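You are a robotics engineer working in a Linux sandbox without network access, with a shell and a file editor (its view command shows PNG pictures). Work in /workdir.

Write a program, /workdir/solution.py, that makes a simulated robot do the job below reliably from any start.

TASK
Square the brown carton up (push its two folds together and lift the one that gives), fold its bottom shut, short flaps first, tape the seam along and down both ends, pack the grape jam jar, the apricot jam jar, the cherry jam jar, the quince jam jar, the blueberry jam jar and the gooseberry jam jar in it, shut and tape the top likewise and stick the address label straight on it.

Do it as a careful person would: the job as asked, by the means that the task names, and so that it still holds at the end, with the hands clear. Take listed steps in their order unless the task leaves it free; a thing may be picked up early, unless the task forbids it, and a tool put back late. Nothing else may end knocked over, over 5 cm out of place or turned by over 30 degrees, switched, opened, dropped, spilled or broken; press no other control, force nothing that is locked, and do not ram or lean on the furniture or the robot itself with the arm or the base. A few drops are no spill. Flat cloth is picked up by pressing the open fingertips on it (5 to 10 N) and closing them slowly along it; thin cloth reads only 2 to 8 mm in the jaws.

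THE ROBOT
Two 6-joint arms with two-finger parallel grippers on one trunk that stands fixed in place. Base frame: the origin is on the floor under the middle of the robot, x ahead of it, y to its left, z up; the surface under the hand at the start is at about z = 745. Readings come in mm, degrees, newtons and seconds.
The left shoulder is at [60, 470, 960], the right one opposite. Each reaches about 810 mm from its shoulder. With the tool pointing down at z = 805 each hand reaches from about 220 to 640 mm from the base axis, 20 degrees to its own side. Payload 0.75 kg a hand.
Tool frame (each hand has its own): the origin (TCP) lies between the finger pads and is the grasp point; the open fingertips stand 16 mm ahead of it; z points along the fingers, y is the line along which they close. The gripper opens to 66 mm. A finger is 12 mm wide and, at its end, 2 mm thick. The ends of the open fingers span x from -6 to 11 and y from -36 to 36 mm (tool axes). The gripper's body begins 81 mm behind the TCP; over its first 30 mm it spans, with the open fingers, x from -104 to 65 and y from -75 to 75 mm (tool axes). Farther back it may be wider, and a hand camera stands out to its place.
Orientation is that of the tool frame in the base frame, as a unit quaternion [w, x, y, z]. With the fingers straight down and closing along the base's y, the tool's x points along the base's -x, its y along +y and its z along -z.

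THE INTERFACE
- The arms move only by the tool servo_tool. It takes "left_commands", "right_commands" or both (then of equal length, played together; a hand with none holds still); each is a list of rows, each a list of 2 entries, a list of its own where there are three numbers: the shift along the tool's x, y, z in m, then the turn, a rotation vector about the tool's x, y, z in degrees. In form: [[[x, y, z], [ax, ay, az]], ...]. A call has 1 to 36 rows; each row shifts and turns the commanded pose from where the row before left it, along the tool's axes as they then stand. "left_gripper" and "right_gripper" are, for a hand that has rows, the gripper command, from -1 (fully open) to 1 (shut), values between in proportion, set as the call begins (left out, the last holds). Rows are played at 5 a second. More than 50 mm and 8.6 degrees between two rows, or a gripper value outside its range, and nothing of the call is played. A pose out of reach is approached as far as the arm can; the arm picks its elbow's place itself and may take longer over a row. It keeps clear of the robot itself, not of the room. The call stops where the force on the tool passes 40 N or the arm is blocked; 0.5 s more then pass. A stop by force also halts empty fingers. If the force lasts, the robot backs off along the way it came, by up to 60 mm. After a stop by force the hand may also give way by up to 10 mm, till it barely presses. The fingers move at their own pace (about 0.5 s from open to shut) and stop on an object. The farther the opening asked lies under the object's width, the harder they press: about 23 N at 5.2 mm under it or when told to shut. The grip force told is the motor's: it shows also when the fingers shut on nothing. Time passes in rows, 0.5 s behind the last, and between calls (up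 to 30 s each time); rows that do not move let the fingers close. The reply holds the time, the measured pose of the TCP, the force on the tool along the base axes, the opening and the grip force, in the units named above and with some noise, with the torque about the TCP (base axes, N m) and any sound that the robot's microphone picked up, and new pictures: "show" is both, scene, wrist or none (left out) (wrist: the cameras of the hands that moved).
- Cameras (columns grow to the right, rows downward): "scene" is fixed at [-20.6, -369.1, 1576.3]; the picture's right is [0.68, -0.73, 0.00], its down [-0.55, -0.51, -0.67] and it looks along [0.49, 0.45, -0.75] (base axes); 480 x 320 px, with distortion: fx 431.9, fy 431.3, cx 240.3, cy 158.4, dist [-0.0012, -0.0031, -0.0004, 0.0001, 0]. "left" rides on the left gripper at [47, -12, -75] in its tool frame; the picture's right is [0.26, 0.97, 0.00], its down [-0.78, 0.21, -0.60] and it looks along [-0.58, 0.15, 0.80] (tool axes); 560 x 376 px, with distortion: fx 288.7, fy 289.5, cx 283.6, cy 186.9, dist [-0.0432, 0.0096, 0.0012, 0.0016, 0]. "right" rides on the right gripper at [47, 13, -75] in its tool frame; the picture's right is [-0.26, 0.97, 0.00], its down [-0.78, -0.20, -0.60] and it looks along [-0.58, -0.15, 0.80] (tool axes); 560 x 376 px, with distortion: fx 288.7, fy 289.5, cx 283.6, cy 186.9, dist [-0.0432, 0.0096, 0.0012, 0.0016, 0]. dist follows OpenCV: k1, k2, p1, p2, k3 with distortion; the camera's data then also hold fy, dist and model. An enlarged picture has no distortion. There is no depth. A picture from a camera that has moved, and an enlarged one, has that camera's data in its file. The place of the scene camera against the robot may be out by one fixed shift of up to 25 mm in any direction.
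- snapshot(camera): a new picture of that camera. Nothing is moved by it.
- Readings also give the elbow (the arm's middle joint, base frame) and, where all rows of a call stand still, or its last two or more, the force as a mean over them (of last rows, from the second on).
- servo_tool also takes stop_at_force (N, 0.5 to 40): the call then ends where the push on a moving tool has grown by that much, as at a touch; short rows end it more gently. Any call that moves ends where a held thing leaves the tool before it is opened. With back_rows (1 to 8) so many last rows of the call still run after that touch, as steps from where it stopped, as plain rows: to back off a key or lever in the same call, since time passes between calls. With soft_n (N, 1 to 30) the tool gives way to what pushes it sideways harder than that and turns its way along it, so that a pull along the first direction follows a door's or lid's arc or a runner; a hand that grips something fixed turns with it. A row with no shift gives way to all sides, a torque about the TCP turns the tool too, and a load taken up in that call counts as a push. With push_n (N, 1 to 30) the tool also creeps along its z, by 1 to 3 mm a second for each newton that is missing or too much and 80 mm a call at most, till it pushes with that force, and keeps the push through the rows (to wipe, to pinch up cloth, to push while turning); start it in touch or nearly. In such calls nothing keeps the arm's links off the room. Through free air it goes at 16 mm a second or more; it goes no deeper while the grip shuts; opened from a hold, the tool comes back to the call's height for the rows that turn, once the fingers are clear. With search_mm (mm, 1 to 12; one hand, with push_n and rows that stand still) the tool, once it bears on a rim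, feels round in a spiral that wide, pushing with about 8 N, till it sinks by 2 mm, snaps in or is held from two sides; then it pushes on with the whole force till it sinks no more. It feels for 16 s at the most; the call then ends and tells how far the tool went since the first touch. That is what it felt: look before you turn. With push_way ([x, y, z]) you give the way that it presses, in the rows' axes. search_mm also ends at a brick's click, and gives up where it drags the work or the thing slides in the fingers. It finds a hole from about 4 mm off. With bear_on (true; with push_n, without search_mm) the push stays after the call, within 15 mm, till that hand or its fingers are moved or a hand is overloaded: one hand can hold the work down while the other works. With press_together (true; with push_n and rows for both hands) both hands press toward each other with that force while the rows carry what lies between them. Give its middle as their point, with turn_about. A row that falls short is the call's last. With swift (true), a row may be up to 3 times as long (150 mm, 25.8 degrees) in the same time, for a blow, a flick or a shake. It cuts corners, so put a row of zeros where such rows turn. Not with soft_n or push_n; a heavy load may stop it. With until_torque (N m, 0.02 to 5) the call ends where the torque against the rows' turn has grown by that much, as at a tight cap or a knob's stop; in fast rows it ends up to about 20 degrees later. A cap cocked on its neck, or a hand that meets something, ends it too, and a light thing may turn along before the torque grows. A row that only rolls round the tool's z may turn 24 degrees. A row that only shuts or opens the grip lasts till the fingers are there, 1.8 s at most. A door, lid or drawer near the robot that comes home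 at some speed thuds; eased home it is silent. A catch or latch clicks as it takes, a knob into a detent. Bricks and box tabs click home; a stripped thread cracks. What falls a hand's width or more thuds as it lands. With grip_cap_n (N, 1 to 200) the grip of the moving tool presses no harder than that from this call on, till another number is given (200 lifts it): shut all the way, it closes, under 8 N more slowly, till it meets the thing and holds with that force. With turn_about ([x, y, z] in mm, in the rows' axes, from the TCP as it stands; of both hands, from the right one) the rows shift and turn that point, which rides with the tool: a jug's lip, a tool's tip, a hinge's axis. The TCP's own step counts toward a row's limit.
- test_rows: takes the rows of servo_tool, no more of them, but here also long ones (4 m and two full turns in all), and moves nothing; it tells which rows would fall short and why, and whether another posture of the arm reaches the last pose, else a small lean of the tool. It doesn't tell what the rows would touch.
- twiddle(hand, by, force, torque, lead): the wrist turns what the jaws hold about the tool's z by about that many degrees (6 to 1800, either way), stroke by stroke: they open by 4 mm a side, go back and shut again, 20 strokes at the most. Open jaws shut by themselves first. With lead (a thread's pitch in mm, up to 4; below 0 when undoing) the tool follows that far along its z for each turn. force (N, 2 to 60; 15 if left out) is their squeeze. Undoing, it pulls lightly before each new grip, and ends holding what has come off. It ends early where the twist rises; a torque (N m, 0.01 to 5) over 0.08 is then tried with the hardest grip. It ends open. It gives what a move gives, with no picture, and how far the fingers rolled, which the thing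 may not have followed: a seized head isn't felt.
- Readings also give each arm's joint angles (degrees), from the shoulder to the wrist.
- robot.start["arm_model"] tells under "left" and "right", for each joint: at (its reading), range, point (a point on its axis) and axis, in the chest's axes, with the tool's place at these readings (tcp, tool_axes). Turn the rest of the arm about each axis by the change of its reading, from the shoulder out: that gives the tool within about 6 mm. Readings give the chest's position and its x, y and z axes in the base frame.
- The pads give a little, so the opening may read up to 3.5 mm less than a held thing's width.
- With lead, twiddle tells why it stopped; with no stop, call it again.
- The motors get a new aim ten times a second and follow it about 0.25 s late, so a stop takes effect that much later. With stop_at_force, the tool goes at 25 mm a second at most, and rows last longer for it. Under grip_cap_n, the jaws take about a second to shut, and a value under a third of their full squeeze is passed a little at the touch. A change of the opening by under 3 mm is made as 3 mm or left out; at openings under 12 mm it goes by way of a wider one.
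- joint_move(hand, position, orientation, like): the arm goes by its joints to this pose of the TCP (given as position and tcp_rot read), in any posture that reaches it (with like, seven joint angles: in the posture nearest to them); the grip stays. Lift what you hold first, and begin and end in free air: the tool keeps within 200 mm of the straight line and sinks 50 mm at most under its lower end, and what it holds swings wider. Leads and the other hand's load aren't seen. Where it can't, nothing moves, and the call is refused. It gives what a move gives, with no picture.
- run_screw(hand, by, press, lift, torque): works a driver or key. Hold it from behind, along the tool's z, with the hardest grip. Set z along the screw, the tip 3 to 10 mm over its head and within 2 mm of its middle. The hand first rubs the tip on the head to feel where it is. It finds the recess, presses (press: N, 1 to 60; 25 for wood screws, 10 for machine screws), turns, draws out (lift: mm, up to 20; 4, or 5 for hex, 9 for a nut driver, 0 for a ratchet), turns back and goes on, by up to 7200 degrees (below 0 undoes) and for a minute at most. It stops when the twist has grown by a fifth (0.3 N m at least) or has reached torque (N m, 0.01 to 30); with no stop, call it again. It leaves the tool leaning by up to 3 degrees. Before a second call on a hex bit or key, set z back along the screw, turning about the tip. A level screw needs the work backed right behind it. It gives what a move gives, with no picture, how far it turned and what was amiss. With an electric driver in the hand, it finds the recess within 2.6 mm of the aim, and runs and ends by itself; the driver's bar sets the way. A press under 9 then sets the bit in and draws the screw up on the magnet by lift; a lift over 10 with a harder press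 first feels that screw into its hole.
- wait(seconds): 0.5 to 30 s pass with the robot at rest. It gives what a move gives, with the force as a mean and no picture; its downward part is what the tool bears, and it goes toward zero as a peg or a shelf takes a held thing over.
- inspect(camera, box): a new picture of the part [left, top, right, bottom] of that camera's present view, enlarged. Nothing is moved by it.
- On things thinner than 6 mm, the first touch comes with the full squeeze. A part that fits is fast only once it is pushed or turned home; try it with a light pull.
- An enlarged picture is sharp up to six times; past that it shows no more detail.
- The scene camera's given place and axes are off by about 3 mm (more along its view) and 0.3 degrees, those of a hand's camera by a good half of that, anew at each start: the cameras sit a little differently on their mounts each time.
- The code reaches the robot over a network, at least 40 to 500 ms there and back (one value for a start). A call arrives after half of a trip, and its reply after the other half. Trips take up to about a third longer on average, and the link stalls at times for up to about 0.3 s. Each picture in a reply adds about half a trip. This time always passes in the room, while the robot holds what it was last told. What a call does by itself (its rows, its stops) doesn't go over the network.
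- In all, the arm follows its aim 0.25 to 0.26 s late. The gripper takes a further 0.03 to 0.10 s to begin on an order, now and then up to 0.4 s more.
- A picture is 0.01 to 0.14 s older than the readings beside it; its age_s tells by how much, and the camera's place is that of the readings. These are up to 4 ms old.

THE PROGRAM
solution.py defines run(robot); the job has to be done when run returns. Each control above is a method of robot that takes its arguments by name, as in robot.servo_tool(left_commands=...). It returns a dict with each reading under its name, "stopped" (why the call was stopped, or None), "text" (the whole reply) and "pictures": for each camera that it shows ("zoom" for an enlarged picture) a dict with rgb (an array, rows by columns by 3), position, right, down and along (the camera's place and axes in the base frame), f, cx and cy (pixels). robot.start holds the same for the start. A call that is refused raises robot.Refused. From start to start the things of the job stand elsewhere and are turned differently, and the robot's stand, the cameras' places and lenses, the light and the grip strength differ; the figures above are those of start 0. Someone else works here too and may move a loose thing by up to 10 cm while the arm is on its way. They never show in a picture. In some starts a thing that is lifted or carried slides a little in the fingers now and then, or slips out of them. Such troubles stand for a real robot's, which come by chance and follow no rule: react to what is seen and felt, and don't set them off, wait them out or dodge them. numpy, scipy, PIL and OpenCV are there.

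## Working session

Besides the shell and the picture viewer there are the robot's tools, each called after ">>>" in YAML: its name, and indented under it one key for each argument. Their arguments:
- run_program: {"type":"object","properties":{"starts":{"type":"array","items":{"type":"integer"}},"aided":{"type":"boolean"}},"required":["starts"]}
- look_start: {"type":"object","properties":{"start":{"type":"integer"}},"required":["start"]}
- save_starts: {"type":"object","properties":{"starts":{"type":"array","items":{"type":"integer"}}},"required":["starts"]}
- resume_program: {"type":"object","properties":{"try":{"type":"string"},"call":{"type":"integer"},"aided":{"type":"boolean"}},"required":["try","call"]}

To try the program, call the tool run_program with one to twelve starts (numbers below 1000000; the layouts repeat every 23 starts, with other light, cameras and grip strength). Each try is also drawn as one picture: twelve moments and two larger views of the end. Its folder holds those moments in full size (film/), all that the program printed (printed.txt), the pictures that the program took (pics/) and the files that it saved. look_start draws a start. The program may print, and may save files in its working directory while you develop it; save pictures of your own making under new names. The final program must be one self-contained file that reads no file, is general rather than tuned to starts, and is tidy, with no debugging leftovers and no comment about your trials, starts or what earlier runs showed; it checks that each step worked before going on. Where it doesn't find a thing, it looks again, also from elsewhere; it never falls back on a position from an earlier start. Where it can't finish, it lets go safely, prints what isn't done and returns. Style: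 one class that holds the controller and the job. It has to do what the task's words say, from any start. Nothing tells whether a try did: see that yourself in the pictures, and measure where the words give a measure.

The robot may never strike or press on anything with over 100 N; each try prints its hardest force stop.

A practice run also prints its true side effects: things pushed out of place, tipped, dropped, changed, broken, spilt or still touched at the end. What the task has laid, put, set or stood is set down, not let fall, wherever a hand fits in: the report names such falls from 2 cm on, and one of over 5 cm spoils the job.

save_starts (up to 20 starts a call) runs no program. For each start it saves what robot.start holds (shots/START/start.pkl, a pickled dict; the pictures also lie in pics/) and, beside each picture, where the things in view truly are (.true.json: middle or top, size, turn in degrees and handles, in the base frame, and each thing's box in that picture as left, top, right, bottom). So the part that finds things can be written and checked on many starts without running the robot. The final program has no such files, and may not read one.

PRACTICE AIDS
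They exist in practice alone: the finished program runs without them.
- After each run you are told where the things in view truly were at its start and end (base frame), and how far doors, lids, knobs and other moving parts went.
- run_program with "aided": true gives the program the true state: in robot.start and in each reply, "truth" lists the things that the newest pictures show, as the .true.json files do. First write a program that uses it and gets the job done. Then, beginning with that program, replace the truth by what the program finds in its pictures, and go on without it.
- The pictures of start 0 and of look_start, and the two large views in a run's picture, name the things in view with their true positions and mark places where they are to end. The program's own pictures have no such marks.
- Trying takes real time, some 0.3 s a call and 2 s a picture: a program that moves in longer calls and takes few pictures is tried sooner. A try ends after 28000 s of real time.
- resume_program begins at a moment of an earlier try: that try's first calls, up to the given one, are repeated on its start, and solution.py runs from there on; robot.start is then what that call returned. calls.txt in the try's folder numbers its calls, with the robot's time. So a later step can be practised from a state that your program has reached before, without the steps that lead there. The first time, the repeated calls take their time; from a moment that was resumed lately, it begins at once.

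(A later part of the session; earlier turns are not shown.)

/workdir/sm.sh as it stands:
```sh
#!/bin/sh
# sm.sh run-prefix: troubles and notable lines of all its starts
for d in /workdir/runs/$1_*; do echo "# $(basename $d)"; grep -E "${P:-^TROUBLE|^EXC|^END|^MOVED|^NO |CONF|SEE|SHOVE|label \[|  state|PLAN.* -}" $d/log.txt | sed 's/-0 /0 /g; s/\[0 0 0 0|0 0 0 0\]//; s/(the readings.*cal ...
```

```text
truly, at the start (base frame, mm): grape jam jar middle [479.0, 419.0, 783.0], turned 130.0 degrees; brown carton inside top [313.0, -35.0, 818.0], turned 10.0 degrees; apricot jam jar middle [432.0, 495.0, 783.0], turned 108.0 degrees; cherry jam jar middle [404.0, 372.0, 783.0], turned 142.0 degrees; quince jam jar middle [357.0, 449.0, 783.0], turned 117.0 degrees; blueberry jam jar middle [330.0, 326.0, 783.0], turned 122.0 degrees; gooseberry jam jar middle [282.0, 402.0, 783.0], turned 134.0 degrees; address label middle [442.0, -208.0, 820.0], turned -106.0 degrees; brown carton left top flap middle [262.0, 80.0, 753.0], turned to 0.0 degrees (shut 90.0, open 0.0); brown carton left wall middle [276.0, 1.0, 753.0], turned to 2.0 degrees (shut 90.0, open 0.0); brown carton front top flap middle [291.0, 89.0, 747.0], turned to 0.0 degrees (shut 90.0, open 0.0); brown carton left bottom flap middle [290.0, -78.0, 753.0], turned to 0.0 degrees (shut 90.0, open 0.0); brown carton front bottom flap middle [320.0, -76.0, 747.0], turned to 0.0 degrees (shut 90.0, open 0.0); brown carton back top flap middle [429.0, 113.0, 756.0], turned to 0.0 degrees (shut 90.0, open 0.0); brown carton back wall middle [443.0, 30.0, 756.0], turned to 178.0 degrees (shut 90.0, open 0.0); brown carton right top flap middle [459.0, 114.0, 749.0], turned to -0.0 degrees (shut 90.0, open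 0.0)
truly, at the end (base frame, mm): brown carton middle [326.0, 67.0, 864.0], turned -175.0 degrees; grape jam jar middle [479.0, 419.0, 783.0], turned 130.0 degrees; brown carton inside top [333.0, -4.0, 906.0], turned -175.0 degrees; apricot jam jar middle [432.0, 495.0, 783.0], turned 108.0 degrees; cherry jam jar middle [404.0, 372.0, 783.0], turned 142.0 degrees; quince jam jar middle [357.0, 449.0, 783.0], turned 117.0 degrees; blueberry jam jar middle [330.0, 326.0, 783.0], turned 122.0 degrees; gooseberry jam jar middle [282.0, 402.0, 783.0], turned 134.0 degrees; address label middle [442.0, -208.0, 820.0], turned -106.0 degrees; brown carton back bottom flap middle [327.0, -80.0, 948.0], turned to -5.6 degrees (shut 90.0, open 0.0); brown carton front bottom flap middle [329.0, 41.0, 936.0], turned to 47.2 degrees (shut 90.0, open 0.0); brown carton right bottom flap middle [224.0, -14.0, 944.0], turned to -0.9 degrees (shut 90.0, open 0.0); brown carton back wall middle [327.0, -77.0, 864.0], turned to 95.2 degrees (shut 90.0, open 0.0); red tape gun middle [348.0, -424.0, 774.0], turned 7.0 degrees; brown carton right wall middle [225.0, -14.0, 864.0], turned to 84.8 degrees (shut 90.0, open 0.0); label feeder middle [467.0, -216.0, 782.0], turned -106.0 degrees
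truly, parts that move: brown carton left top flap turns from 90 (shut) to 0 (open) degrees: 0 at the start, -1.3 to 0.3 on the way, -1.2 at the end; brown carton left wall turns from 90 (shut) to 0 (open) degrees: 2 at the start, 2 to 135 on the way, 84.8 at the end; brown carton front top flap turns from 90 (shut) to 0 (open) degrees: 0 at the start, -4.1 to 8 on the way, 1 at the end; brown carton left bottom flap turns from 90 (shut) to 0 (open) degrees: 0 at the start, -170 to 11.6 on the way, -102.2 at the end; brown carton front bottom flap turns from 90 (shut) to 0 (open) degrees: 0 at the start, -1.5 to 90.4 on the way, 47.2 at the end; brown carton back top flap turns from 90 (shut) to 0 (open) degrees: 0 at the start, -1 to 2.6 on the way, 1.6 at the end; brown carton back wall turns from 90 (shut) to 0 (open) degrees: 178 at the start, 45 to 178 on the way, 95.2 at the end; brown carton right top flap turns from 90 (shut) to 0 (open) degrees: -0 at the start, -1.1 to 1.1 on the way, 1.1 at the end
Trouble: the carton isn't where it was
Trouble: the carton isn't where it was
Trouble: the carton isn't where it was
Trouble: the carton isn't where it was
Trouble: the hands have no room round the carton
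Trouble: the hands have no room round the carton
Trouble: the hands have no room round the carton
Not done: shutting and taping its bottom; turning it over; packing the grape jam jar; packing the apricot jam jar; packing the cherry jam jar; packing the quince jam jar; packing the blueberry jam jar; packing the gooseberry jam jar; shutting and taping its top; sticking the label on

start 212: the program ran to its end; ended at 872 s after 409 calls; force stops 0; side effects: jam carton back bottom is still touched; jam carton front bottom is still touched; picture: runs/126_start212/film.png
truly, at the start (base frame, mm): grape jam jar middle [246.0, 241.0, 783.0], turned -63.0 degrees; brown carton inside top [295.0, -126.0, 818.0], turned -3.0 degrees; apricot jam jar middle [274.0, 156.0, 783.0], turned -85.0 degrees; cherry jam jar middle [329.0, 269.0, 783.0], turned -51.0 degrees; quince jam jar middle [358.0, 184.0, 783.0], turned -76.0 degrees; blueberry jam jar middle [412.0, 297.0, 783.0], turned -71.0 degrees; gooseberry jam jar middle [441.0, 212.0, 783.0], turned -59.0 degrees; address label middle [411.0, -288.0, 820.0], turned -122.0 degrees; brown carton left wall middle [268.0, -82.0, 753.0], turned to 2.0 degrees (shut 90.0, open 0.0); brown carton back wall middle [437.0, -92.0, 756.0], turned to 178.0 degrees (shut 90.0, open 0.0); jam jar board middle [343.0, 227.0, 750.0], turned -71.0 degrees; brown carton front top flap middle [303.0, 0.0, 747.0], turned to 0.0 degrees (shut 90.0, open 0.0); brown carton left top flap middle [272.0, -2.0, 753.0], turned to 0.0 degrees (shut 90.0, open 0.0); brown carton back top flap middle [442.0, -8.0, 756.0], turned to 0.0 degrees (shut 90.0, open 0.0); brown carton left bottom flap middle [263.0, -162.0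, 753.0], turned to 0.0 degrees (shut 90.0, open 0.0); brown carton front bottom flap middle [293.0, -167.0, 747.0], turned to 0.0 degrees (shut 90.0, open 0.0)
truly, at the end (base frame, mm): brown carton middle [330.0, -97.0, 864.0], turned -35.0 degrees; grape jam jar middle [245.0, 243.0, 783.0], turned -64.0 degrees; brown carton inside top [371.0, -38.0, 906.0], turned -35.0 degrees; apricot jam jar middle [274.0, 157.0, 783.0], turned -86.0 degrees; cherry jam jar middle [329.0, 270.0, 783.0], turned -52.0 degrees; quince jam jar middle [357.0, 187.0, 783.0], turned -76.0 degrees; blueberry jam jar middle [412.0, 298.0, 783.0], turned -72.0 degrees; gooseberry jam jar middle [441.0, 213.0, 783.0], turned -60.0 degrees; address label middle [411.0, -288.0, 820.0], turned -122.0 degrees; brown carton left bottom flap middle [315.0, 3.0, 908.0], turned to 90.0 degrees (shut 90.0, open 0.0); brown carton back bottom flap middle [387.0, -5.0, 912.0], turned to 90.3 degrees (shut 90.0, open 0.0); brown carton front bottom flap middle [350.0, -68.0, 912.0], turned to 90.3 degrees (shut 90.0, open 0.0); brown carton left wall middle [285.0, 22.0, 864.0], turned to 92.6 degrees (shut 90.0, open 0.0); brown carton back wall middle [407.0, 24.0, 864.0], turned to 87.4 degrees (shut 90.0, open 0.0); red tape gun middle [347.0, -492.0, 774.0], turned -1.0 degrees; brown carton right bottom flap middle [422.0, -76.0, 908.0], turned to 90.0 degrees (shut 90.0, open 0.0)
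truly, parts that move: brown carton left wall turns from 90 (shut) to 0 (open) degrees: 2 at the start, 2 to 135 on the way, 92.6 at the end; brown carton back wall turns from 90 (shut) to 0 (open) degrees: 178 at the start, 45 to 178 on the way, 87.4 at the end; brown carton front top flap turns from 90 (shut) to 0 (open) degrees: 0 at the start, -0.2 to 1 on the way, -0.2 at the end; brown carton left top flap turns from 90 (shut) to 0 (open) degrees: 0 at the start, -1.2 to 1 on the way, -1.1 at the end; brown carton back top flap turns from 90 (shut) to 0 (open) degrees: 0 at the start, 0 to 1.7 on the way, 0.2 at the end; brown carton left bottom flap turns from 90 (shut) to 0 (open) degrees: 0 at the start, -2.2 to 101 on the way, 90 at the end; brown carton front bottom flap turns from 90 (shut) to 0 (open) degrees: 0 at the start, -2.2 to 90.3 on the way, 90.3 at the end; brown carton back bottom flap turns from 90 (shut) to 0 (open) degrees: 0 at the start, -11.8 to 90.3 on the way, 90.3 at the end
Trouble: stopped (right hand): the arm was blocked (hand on the other arm); the commanded pose is now the measured one
Trouble: the right arm finds no free way
Trouble: the right hand fell short
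Trouble: the right arm finds no free way
Trouble: the right hand fell short
Trouble: the right hand fell short
Trouble: the right arm finds no free way
Trouble: the right hand fell short
Trouble: it failed too often
Trouble: the right hand fell short
Trouble: the right arm finds no free way
Trouble: the right hand fell short
Trouble: the right hand fell short
Trouble: the right arm finds no free way
EXC shutting and taping its bottom KeyError('enough')

start 206: the program ran to its end; ended at 1792 s after 781 calls; force stops 0; side effects: none; picture: runs/126_start206/film.png
truly, at the start (base frame, mm): brown carton middle [378.0, -95.0, 747.0], turned 1.0 degrees; grape jam jar middle [504.0, 344.0, 783.0], turned 170.0 degrees; brown carton inside top [379.0, -137.0, 818.0], turned 1.0 degrees; apricot jam jar middle [418.0, 372.0, 783.0], turned 148.0 degrees; cherry jam jar middle [477.0, 261.0, 783.0], turned -178.0 degrees; quince jam jar middle [391.0, 289.0, 783.0], turned 157.0 degrees; blueberry jam jar middle [449.0, 177.0, 783.0], turned 162.0 degrees; gooseberry jam jar middle [364.0, 205.0, 783.0], turned 174.0 degrees; address label middle [525.0, -324.0, 820.0], turned -77.0 degrees; brown carton left top flap middle [347.0, -16.0, 753.0], turned to 0.0 degrees (shut 90.0, open 0.0); brown carton left wall middle [348.0, -96.0, 753.0], turned to 2.0 degrees (shut 90.0, open 0.0); brown carton front top flap middle [377.0, -11.0, 747.0], turned to 0.0 degrees (shut 90.0, open 0.0); brown carton left bottom flap middle [350.0, -176.0, 753.0], turned to 0.0 degrees (shut 90.0, open 0.0); jam jar board middle [434.0, 275.0, 750.0], turned 162.0 degrees; brown carton front bottom flap middle [380.0, -179.0, 747.0], turned to 0.0 degrees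 (shut 90.0, open 0.0); brown carton back top flap middle [516.0, -8.0, 756.0], turned to 0.0 degrees (shut 90.0, open 0.0)
truly, at the end (base frame, mm): brown carton middle [382.0, 67.0, 795.0], turned -36.0 degrees; address label middle [317.0, -1.0, 845.0], turned -128.0 degrees; brown carton left top flap middle [284.0, 49.0, 839.0], turned to 89.8 degrees (shut 90.0, open 0.0); brown carton front top flap middle [361.0, 39.0, 843.0], turned to 90.1 degrees (shut 90.0, open 0.0); brown carton back top flap middle [315.0, -17.0, 843.0], turned to 90.1 degrees (shut 90.0, open 0.0); brown carton left wall middle [255.0, 71.0, 795.0], turned to 91.6 degrees (shut 90.0, open 0.0); jam jar board middle [434.0, 275.0, 750.0], turned 162.0 degrees; brown carton right top flap middle [392.0, -28.0, 839.0], turned to 89.8 degrees (shut 90.0, open 0.0); brown carton back wall middle [294.0, -46.0, 795.0], turned to 88.4 degrees (shut 90.0, open 0.0); brown carton right wall middle [420.0, -50.0, 795.0], turned to 91.6 degrees (shut 90.0, open 0.0); label feeder middle [550.0, -319.0, 782.0], turned -77.0 degrees
truly, parts that move: brown carton left top flap turns from 90 (shut) to 0 (open) degrees: 0 at the start, -43.6 to 90 on the way, 89.8 at the end; brown carton left wall turns from 90 (shut) to 0 (open) degrees: 2 at the start, 2 to 135 on the way, 91.6 at the end; brown carton front top flap turns from 90 (shut) to 0 (open) degrees: 0 at the start, -22.8 to 90.3 on the way, 90.1 at the end; brown carton left bottom flap turns from 90 (shut) to 0 (open) degrees: 0 at the start, -2.9 to 94.9 on the way, 89.7 at the end; brown carton front bottom flap turns from 90 (shut) to 0 (open) degrees: 0 at the start, -2.1 to 90.3 on the way, 90 at the end; brown carton back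 top flap turns from 90 (shut) to 0 (open) degrees: 0 at the start, -0.2 to 90.3 on the way, 90.1 at the end; brown carton back wall turns from 90 (shut) to 0 (open) degrees: 178 at the start, 45 to 178 on the way, 88.4 at the end; brown carton right top flap turns from 90 (shut) to 0 (open) degrees: -0 at the start, -52.8 to 93 on the way, 89.8 at the end
The parcel is done.
```

```bash
cd /workdir; N=9 C=175 ./sm.sh 126
```

```text
# 126_start184
  SEE find apricot 352 391 812 0.47/24 
  SEE find blueberry 481 238 812 0.49/24 
  SEE find gooseberry 394 218 812 0.50/24 
TROUBLE take_gun:1898/move:1017/play:1013/check:982  7 (right hand): the held thing left the tool call 586
  label [  0. -25.] -18 0.13
  label [-11. -25.] -2 0.76
END t1668 calls 695 real 2406 cpu 116
# 126_start185
  SEE pack apricot 512 514 812 0.13/24 
TROUBLE wrapped:2495/pack:2167/confirm_thing:1379/check_place:1365 the apricot isn't where it was call 388
  label [ -0. -26.] -30 0.14
  label [ -8. -26.] -1 0.94
END t1396 calls 686 real 2152 cpu 115
# 126_start186
TROUBLE pack:2176/move:1017/play:1013/check:982  5 (left hand): the held thing left the tool call 471
  SEE find gooseberry 513 396 812 0.39/24 
  SEE find gooseberry 512 396 811 0.36/48 
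  SEE pack gooseberry 512 396 811 0.27/24 
TROUBLE wrapped:2495/pack:2167/confirm_thing:1379/check_place:1365 the gooseberry isn't where it was call 486
  SEE find gooseberry 512 399 811 0.46/24 
  SEE pack gooseberry 513 397 811 0.26/24 
TROUBLE wrapped:2495/pack:2172 the jaws missed the gooseberry jam jar call 502
  SEE find gooseberry 514 393 812 0.45/24 
# 126_start189
TROUBLE take_gun:1886/go:1186 the right arm finds no free way call 265
TROUBLE draw_off:2282/move:1017/play:1013/check:982 the right hand fell short call 267
TROUBLE draw_off:2282/move:1017/play:1013/check:982 the right hand fell short call 269
TROUBLE take_gun:1886/go:1186 the right arm finds no free way call 277
TROUBLE draw_off:2282/move:1017/play:1013/check:982 the right hand fell short call 279
TROUBLE draw_off:2282/move:1017/play:1013/check:982 the right hand fell short call 281
TROUBLE take_gun:1886/go:1186 the right arm finds no free way call 289
TROUBLE wrapped:2495/close_end:2041/tape_end:2046/persist:2310 it failed too often call 289
TROUBLE draw_off:2282/move:1017/play:1013/check:982 the right hand fell short call 293
# 126_start190
TROUBLE open_up:1540/move:1017/play:1013/check:982 the right hand fell short call 93
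SHOVE [25.9 -4.   0.  -4.2] (1, 0) 4
  SEE find blueberry 343 435 812 0.45/24 
  label [ -0. -25.] -18 0.13
  label [ -7. -30.] -1 0.91
END t1490 calls 741 real 2239 cpu 139
# 126_start192
SHOVE [ 17.7 -13.9   0.   -5. ] (1, -20) 35
  label [  0. -25.] -18 0.15
  label [ -9. -23.] -2 0.92
END t1438 calls 658 real 2130 cpu 110
# 126_start194
TROUBLE pack:2176/move:1017/play:1013/check:982  6 (left hand): the held thing left the tool call 403
  label [  0. -25.] -18 0.14
  label [-11. -27.] 0 0.95
END t1652 calls 683 real 2383 cpu 115
# 126_start199
  label [  0. -25.] -18 0.13
  label [ -9. -25.] -1 0.94
END t1550 calls 667 real 2285 cpu 126
# 126_start200
SHOVE [11.9 -8.2  0.  -3.7] (1, -20) 38
  label [  0. -25.] -18 0.15
  label [ -8. -24.] 0 0.95
END t1589 calls 744 real 2349 cpu 123
# 126_start202
SHOVE [ 0.8 11.5  0.  -0.7] (1, 0) 4
TROUBLE crease_short_flaps:1733/roll_flap:1718/confirm:1373/check_place:1365 the carton isn't where it was call 178
SHOVE [ 13.9  42.8   0.  -12.3] (1, -20) 34
SHOVE [-20.9  -7.4   0.   14. ] (1, -20) 46
TROUBLE crease_short_flaps:1733/roll_flap:1718/confirm:1373/check_place:1365 the carton isn't where it was call 233
SHOVE [ 11.1  20.6   0.  -10.3] (1, -20) 36
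SHOVE [-6.1 -1.2  0.   5. ] (1, -20) 46
SHOVE [ 13.4 -16.7   0.    5.3] (1, -20) 42
TROUBLE crease_short_flaps:1733/roll_flap:1718/confirm:1373/check_place:1365 the carton isn't where it was call 296
# 126_start206
  CONF 448 -91 y1.5 r90 k1.5  0.55/73
  SEE find apricot 418 376 812 0.42/24 
  SEE find quince 393 291 812 0.45/24 
  SEE find blueberry 451 177 812 0.41/24 
  SEE find gooseberry 367 206 812 0.42/24 
  label [-61. -21.] -12 0.15
  label [ -9. -22.] -1 0.93
END t1789 calls 781 real 2606 cpu 119
# 126_start212
TROUBLE crease_short_flaps:1742/go:1181/swing:1083/check:982 stopped (right hand): the arm was blocked (hand on the other arm) call 250
TROUBLE take_gun:1886/go:1186 the right arm finds no free way call 316
TROUBLE draw_off:2282/move:1017/play:1013/check:982 the right hand fell short call 318
TROUBLE take_gun:1886/go:1186 the right arm finds no free way call 326
TROUBLE draw_off:2282/move:1017/play:1013/check:982 the right hand fell short call 328
TROUBLE draw_off:2282/move:1017/play:1013/check:982 the right hand fell short call 330
TROUBLE take_gun:1886/go:1186 the right arm finds no free way call 338
TROUBLE draw_off:2282/move:1017/play:1013/check:982 the right hand fell short call 340
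TROUBLE wrapped:2495/close_end:2041/tape_end:2046/persist:2310 it failed too often call 340
```

```bash
cd /workdir && sed -n '/^    def upright/,/^    def righting/p' p5_job.py
```

```text
    def upright(self):
        """The upright carton's middle, and the ways along it (away from the robot) and across it."""
        if abs(wrap(self.box[2] - WORK_YAW)) > 90:
            self.box = np.r_[self.box[:2], wrap(self.box[2] + 180), self.box[3:5],
                             np.roll(self.box[5:].reshape(2, 4), 2, 1).ravel()]
        return carton_pose(self.box)[0], *ground(self.box)[1:]

    def roll_flap(self, flap, farthest, rest):
        """Take a flap in the jaws, roll it to an angle and let it go at another; unlike a push, that shifts nothing."""
        self.upright()
        first, blocks = self.box[5 + flap], self.fixed() + plates(self.box)[5 - flap % 2:8:2]

        def rolling(hand, along, lean, roll, angle, back=0):
            return backed(pinching(self.box, flap, angle, 25, along, lean, roll), back)

        def score(option):
            poses = [rolling(*option, *key) for key in ((first, 70), (first,), ((first + farthest) / 2,), (farthest,))]
            return self.suits(option[0], poses, blocks, 30)[0]

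        option, value = best(product(HANDS[::1 if flap > 1 else -1], (0, 15, -15), (0, 10, -10, 20, -20), (1, -1)), score, 6)
        self.note("ROLL", option, round(value))
        hand, roll = option[0], partial(rolling, *option)
        self.go(hand, roll(first, 70), roll(farthest))
        self.confirm()
        self.move(hand, roll(first), step=15, grip=44)
        self.pinch(hand)
        self.move(hand, *map(roll, np.linspace(first, farthest, 10)), push=-6 * EZ)
        self.note_state()
        self.move(hand, *map(roll, np.linspace(farthest, rest, 4)[1:]), push=0 * EZ)
        self.grip(hand, 30)
        self.move(hand, roll(rest - 2, 75))
        self.find_carton(changed(self.box, upper=np.where(np.arange(4) == flap, rest, self.box[5:9])))

    def crease_short_flaps(self, deepest):
        """Fold each short flap in beyond level while the other hand backs the carton, and let it spring back."""
        for flap in (0, 2, 1, 3):
            self.upright()
            if flap % 2 == 0 and self.box[5 + flap] > 18:
                self.roll_flap(flap, -35, -10)
            if flap % 2 and self.box[5 + flap] < 15:
                self.roll_flap(flap, 48, 24)
        M, u, _ = self.upright()
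        first = {"left": self.box[8], "right": self.box[6]}
        options = list(product((20, 30), (0, 10, -10, 20, -20, 30, -30), (1, -1)))
        hands = {hand: self.plan(hand, partial(folding, M, -SIDE[hand] * u, False, 44, 0), options,
                                 [(first[hand], 95, 18), (0, 15), (45, 50), (90, 50), (deepest, 50)]) for hand in HANDS}
        for hand in HANDS:
            self.go(hand, hands[hand](first[hand], 95, 18), hands[hand](90, 50))
        self.confirm(within=13)
        self.play({hand: line(self.aim(hand), [hands[hand](first[hand], 55, out) for out in (18, 4)], 12)
                   for hand in HANDS}, dict.fromkeys(HANDS, 44))
        for hand in HANDS:
            sweep = [hands[hand](angle, 54) for angle in np.linspace(first[hand], deepest, 9)]
            self.move(hand, *sweep, *sweep[:1:-1], step=12)
        self.move_both(hands, (20, 95, 10))
        self.find_carton(changed(self.box, upper=(self.box[5], 55, self.box[7], 55)))
        if min(self.box[6], self.box[8]) < 30:
            raise RuntimeError("a short flap stays up")

    def hold_short_flaps(self):
        """The open right hand holds both short flaps down, one under each finger; returns its pose over them."""
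        M, u, v = self.upright()
        left = partial(folding, M, u, False, 0, 20, 35, 0, 1)
        right = partial(folding, M, -u, False, 66, 15, 0, -14, -1)
        self.go("left", left(20, 85), left(90, 42))
        self.go("right", right(30, 90), right(92, 66), moved(right(92, 67), 60 * EZ))
        self.confirm()
        self.move("left", left(45, 50), left(70, 44), left(93, 42), step=12, grip=0)
        self.move("right", right(35, 55), right(45, 52), right(70, 52), right(92, 54), step=12, grip=66)
        self.move("right", moved(right(92, 69), -3 * EZ), step=5, push=-6 * EZ - 2 * u)
        goal = self.aim("right")
        for _ in range(3):
            short = (self.measured("right")[0] - goal[0]) @ u
            if short > 2:
                self.shift("right", -0.8 * short * u, step=3)
        self.move("left", left(70, 44), left(45, 50), left(10, 95, 10), step=12)
        self.box = changed(self.box, upper=(self.box[5], 90, self.box[7], 90))
        self.note_state()
        return moved(right(92, 67), 70 * EZ)

    def start_long_flap(self, empty):
        """The left hand folds its long flap over the short ones; gives the poses by which it lets go again.

        The empty carton would slide away from a push, so there the jaws take the flap and roll it.
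        """
        (M, _, v), beside = self.upright(), self.fixed() + self.other_arm("left")
        if empty:
            roll = self.plan("left", lambda along, lean, roll, angle: pinching(self.box, 2, angle, 16, along, lean, roll),
                             product((-70, -55), (55, 45), (1, -1)), [(0,), (25,), (45,)], beside)
            self.go("left", backed(roll(0), 70), roll(65))
            self.move("left", roll(0), step=15, grip=40)
            self.pinch("left")
            self.move("left", *map(roll, range(5, 46, 5)), push=-8 * EZ)
            return [roll(55), roll(65)], [roll(55), roll(45), roll(35)], backed(roll(30), 70)
        push = self.plan("left", partial(creeping, M, -v), product((-60, -75), (50, 35, 65), (-1, 1)),
                         [(0, 95, 25), (0, 58), (48, 52), (65, 52)], beside, 0)
        self.go("left", push(0, 95, 25), push(65, 52))
        self.move("left", push(0, 62, 20), step=12, grip=0)
        self.move("left", *[push(angle, 60) for angle in (0, 8, 15, 22, 30)], push(40, 55), push(48, 52), step=8)
        return [push(65, 52)], [push(45, 55), push(25, 60)], push(10, 95, 10)

    def shut_flaps(self, empty):
        """Shut the upper flaps, short ones first; the left hand ends astride the seam and holds them."""
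        fresh = (self.box[5:9] < (25, 45, 25, 45)).any()
        if fresh:
            self.crease_short_flaps(115 if empty else 106)
            above = self.hold_short_flaps()
            onward, back, away = self.start_long_flap(empty)
            self.note("LONG", self.lag("left"), self.last["left_gripper_width"])
            if np.linalg.norm(self.lag("left")) > 16 or self.last["left_gripper_width"] > 10:
                raise RuntimeError("a short flap is in the long one's way")
            self.move("right", above, step=12, push=0 * EZ)
            self.move("left", *onward, step=8, push=-12 * EZ * empty)
            self.box = changed(self.box, upper=(self.box[5], 90, 65, 90))
            self.note_state()
        M, u, v = self.upright()

        def pushing(middle, side, roll, angle, radius, out=0):
            return folding(M, v, True, 0, np.interp(angle, (60, 90), (middle, -45)), 30, side, roll, angle, radius, out)

        right = self.plan("right", pushing, product((15, 0, -15), (0, 10, -10, 20, -20, 30, -30), (-1, 1)),
                          [(0, 95, 30), (0, 50), (45, 50), (90, 50)], self.fixed() + self.other_arm("right"), 0)
        self.go("right", right(0, 95, 30), right(90, 50))
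        self.move("right", right(0, 60, 20), step=12, grip=0)
        self.move("right", *[right(angle, 61) for angle in (0, 8, 15, 22, 30)], right(45, 55), right(60, 52), step=8)
        self.note_state()
        self.move("right", right(75, 50), right(90, 48), step=8, push=-15 * EZ)
        self.note_state()
        if fresh:
            self.move("left", *back, step=8, push=0 * EZ)
            self.grip("left", 30)
            self.move("left", away)
        self.box = changed(self.box, upper=(85, 90, 32, 90))
        self.note_state()

        def astride(along, side, roll, angle, radius, out=0):
            return creeping(M, -v, along, side, roll, angle, radius, out - 33, 0)

        left = self.plan("left", astride, product((-15, -25), (50, 40, 60), (-1, 1)), [(0, 100, 5), (30, 52), (90, 38)],
                         self.fixed() + self.other_arm("left"))
        self.go("left", left(0, 100, 5), left(90, 38))
        self.grip("left", 66)
        self.move("left", left(10, 55), left(30, 52), left(45, 48), left(60, 44), step=10)
        self.move("left", left(75, 41), left(90, 38), step=6, push=-25 * EZ)
        self.note_state()
        if abs(self.lag("left")[2]) > 8:
            raise RuntimeError("the flaps don't lie flat")
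        self.move("right", right(70, 55), moved(right(60, 55), 60 * EZ - 50 * v), step=12, push=0 * EZ)
        self.find_carton(changed(self.box, upper=SHUT), changed(self.box, upper=(52, 85, 85, 85)), hands=["right"])
        if not is_shut(self.box):
            raise RuntimeError("a flap has sprung open")

    # ------------------------------------------------------------------ tape

    def holding_gun(self, place, axes, spot=np.zeros(3)):
        """The right hand's pose that has this spot of the gun at the place, and the gun's axes so."""
        point, R = seat_of(self.seat)
        return place + axes @ (point - spot), axes @ R

    def resting_gun(self, place, height=0, nose=0):
        """The pose that holds the gun at or above a place; with its nose up, the wrist keeps from going straight."""
        return self.holding_gun(vec(*place[:2], GUN_LEVEL + height), rot(EZ, place[2]) @ rot(EY, -nose))

    def taping(self, along, height, tilt, shift=0):
        """The pose that has the gun's roller so far along the seam from its middle, and so high above it.

        A steep gun leans a little aside, to keep the wrist from going straight.
        """
        (M, u, _), tilt = self.upright(), min(tilt, self.steepest)
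        place = M + along * u + (HINGE[0] + BOARD / 2 + height) * EZ + shift
        axes = rot(u, np.interp(tilt, (-19, -13), (0, -4))) @ gun_axes(rot(EZ, self.swerve) @ u, tilt)
        return self.holding_gun(place, axes, ROLLER)

    def plan_taping(self):
        """Turn the gun a little off the seam's line, or hold it less steep, if the arm can't get round otherwise."""
        def score(option):
            self.steepest, self.swerve = option
            return self.suits("right", [self.taping(*key) for key in TAPE_WAY], [])[0]

        option, value = best(product((-13, -15, -17, -19), sorted(range(-6, 7), key=abs)), score, 0)
        self.note("SWERVE", option, round(value))
        if value < -8:
            raise RuntimeError("the carton stands out of the tape gun's reach")
        self.steepest, self.swerve = option

    def take_gun(self):
        """Take the tape gun by its handle, and hold it ready beyond the carton's far end."""
        yaw = self.places["tape gun"][2]
        self.find("right", "tape gun", yaw, 80 * heading(yaw) - 30 * EZ, rises=(75, 66), distances=(320, 350))
        self.seat, place = GRASP, self.places["tape gun"]
        pose = self.resting_gun(place)
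        self.go("right", backed(pose, 70), pose)
        self.move("right", backed(pose, 35), grip=56)
        self.confirm_thing("right", "tape gun")
        self.settle("right", 1.5)
        self.move("right", pose, step=10)
        if not 14 < self.grip("right", 0) < 28:
            raise RuntimeError("the jaws missed the tape gun")
        self.things.pop("tape gun")
        self.gun_home = self.gun_home or tuple(place)
        self.way_back["right"] = self.put_gun
        self.bear_gun(GRASP + vec(-1, 0, 1.5))
        self.shift("right", 30 * EZ, step=6)
        self.move("right", self.resting_gun(place, 70, 18), step=12, turn=3)
        self.check_gun()
        self.go("right", *[self.taping(*key) for key in TAPE_WAY])
        self.check_gun()

    def bear_gun(self, seat):
        point, R = seat_of(seat)
        self.seat, self.load["right"] = seat, (GUN_MASS, (GUN_CENTRE - point) @ R, (skin(GUN, 30) - point) @ R)

    def see_gun(self):
        """See how the gun sits in the jaws now."""
        seat, support = fit_seat(self.view("right"))
        self.note_seat(seat, support)
        if borne_out(support) > 0.17:
            self.bear_gun(seat)

    def check_gun(self):
        self.see_gun()
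        if abs(self.seat - GRASP).max() > 9:
            raise RuntimeError("the tape gun has slid in the jaws")
        self.plan_taping()

    def put_gun(self):
        """Lay the gun back where it was first taken, or as near as the arm gets with it as it sits in the jaws."""
        def way(place):
            return [self.resting_gun(place, *key) for key in ((70, 18), (25,), (0,))]

        def score(place):
            return min(self.suits("right", way(place), [])[0], gaps(skin(bulk("tape gun", place)), self.fixed()[1:]).min() - 12)

        self.see_gun()
        place, _ = best([self.gun_home + vec(ahead, 0, turn) for ahead in (0, 18, 32) for turn in (0, 12, -12)], score, -9)
        if np.linalg.norm((self.aim("right")[0] - way(place)[0][0])[:2]) > 20:
            self.go("right", *way(place))
            self.see_gun()
        _, above, pose = way(place)
        self.move("right", above)
        self.move("right", pose, step=4)
        self.release("right")
        self.put("tape gun", place)
        self.gun_home = None
        self.move("right", pose, pose, pose)
        self.grip("right", 56)
        self.draw_off("right")

    def run_tape(self, press):
        """Roll tape up the far wall, along the seam and down the near wall, and cut it there.

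        On the far wall the gun stands steep, or its side plate would keep the roller off. On the near one it gives in
        the jaws, and the hand follows up.
        """
        (M, u, v), (point, R) = self.upright(), seat_of(self.seat)
        spot, shift = (ROLLER - point) @ R, np.zeros(3)

        def roll(*keys, step=6, push=None, give=0):
            self.move("right", *[self.taping(*key, shift + give) for key in keys], step=step, turn=3, about=spot,
                      push=None if push is None else push[0] * u + push[1] * EZ)
            self.note_roller(M + 50.25 * EZ + shift, u)

        self.heard = ""
        for harder in range(3):
            roll((135, 25, -19), (130, -35, -18), step=15, push=(0, 0))
            roll((121, -35, -14), (116, -35, -13), step=3)
            wall = self.bear("right", -(7 + harder) * u, spot)
            roll((116, -10, -13), step=4, give=wall)
            if "rip" in self.heard:
                break
            self.note("NO RIP")
            roll((130, -10, -18), push=(0, 0))
        else:
            roll((135, 50, -19))
            raise RuntimeError("the tape doesn't stick to the carton")
        shift += wall
        roll((116, 4, -16), (109, 16, -19), step=4, push=(-1, 0))
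        roll((92, 17, -19), (92, 12, -19), step=4, push=(0, 0))
        shift += self.bear("right", -12 * EZ, spot)
        roll((50, 12, -19), step=8)
        self.hold_aside(M, u, v)
        roll((-40, 12, -25), (-95, 12, -40), step=10)
        roll((-108, 12, -45), step=4, push=(-2, -8))
        roll((-122, 8, -48), (-126, -4, -51), step=4, push=(0, 0))
        roll((-122, -14, -55), (-116, -14, -55), step=2)
        shift += self.bear("right", 6 * u, spot, 6)
        give = np.zeros(3)
        for height in (-22, -31, -40):
            give += self.bear("right", press * u, spot, max(0, 18 - give @ u))
            self.note("  give", round(give @ u))
            roll((-116, height, -55), step=4, give=give)
        for farther in (0, 2, 4):
            roll((-115, -42 - farther, -48), (farther / 2 - 114, -42 - farther, farther - 36), push=(6, 0), give=give / 2)
            if "snap" in self.heard:
                break
            self.note("NO SNAP")
        roll((-126, -38, -36), push=(0, 0))
        roll((-136, -10, -36), (-140, 30, -30))
        self.note("heard", self.heard)
        self.shift("left", 60 * EZ, push=0 * EZ)
        roll((-100, 55, -28), (0, 55, -25), (135, 50, -19), step=20)

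    def hold_aside(self, M, u, v):
        """The left hand leaves the seam and holds the carton down beside it."""
        def pressing(roll, height):
            return tips_at(M + 52 * v - 15 * u + (HINGE[0] + 5 + height) * EZ, frame(slant(-v, 45), y=roll * u))

        side = self.plan("left", pressing, [(1,), (-1,)], [(50,), (0,)])
        self.move("left", *[moved(self.aim("left"), by) for by in (15 * EZ, 60 * EZ - 30 * u + 60 * v)],
                  step=12, push=0 * EZ)
        self.go("left", side(50), side(0))
        self.move("left", side(0), step=8)
        self.move("left", side(-1), side(-1), push=-25 * EZ)

    def taped(self):
        """Look at the shut carton from both ends: does tape run along the seam and down them?"""
        M, u, v = self.upright()
        top, seams, walls = M + (HINGE[0] + BOARD / 2) * EZ, [], []

        def covered(points):
            pixels = project(view, points[:, None] + vec(-50, -42, 42, 50, -10, 0, 10)[:, None] * v)
            yellow = sample(likeness(view, "card"), pixels)[..., 3]
            return np.median(yellow[:, 4:], 1) - np.median(yellow[:, :4], 1) > 0.15

        for hand in HANDS:
            end = SIDE[hand] * u
            view = self.look(hand, top + 80 * end, yaw_of(-end) - 30 * SIDE[hand], (45, 55), (280, 240))
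            self.park(hand)
            seams.append(covered(top + np.arange(-88, 89, 8)[:, None] * u))
            walls.append(covered(top + (LONG + BOARD) * end - np.arange(10, 31, 5)[:, None] * EZ).mean())
            self.note_views("taped", [view])
        self.note("  tape", np.any(seams, 0).mean(), walls)
        return np.any(seams, 0).mean() > 0.9 and min(walls) > 0.7

    def close_end(self, empty):
        """Shut the upper flaps and tape them; a strip that falls short gets another over it, up to three."""
        while not (self.strips[empty] and is_shut(self.box) and self.taped()):
            self.find_carton(self.box, *[changed(self.box, upper=SPRUNG)] * bool(is_shut(self.box)))
            if self.strips[empty] >= 3:
                if not is_shut(self.box):
                    raise RuntimeError("the tape doesn't hold the flaps")
                self.undone.append("taping down both ends")
                return
            self.centre(not empty)
            self.shut_flaps(empty)
            self.mark("shut%d" % empty)
            self.tape_end(empty)

    def tape_end(self, empty):
        self.seat = GRASP
        self.plan_taping()
        self.persist(self.take_gun, partial(self.let_go, "right"))
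        self.run_tape(7 + self.strips[empty])
        self.strips[empty] += 1
        self.put_gun()
        self.find_carton()

    # ------------------------------------------------------------------ turning over

    def righting(self, lying):
```

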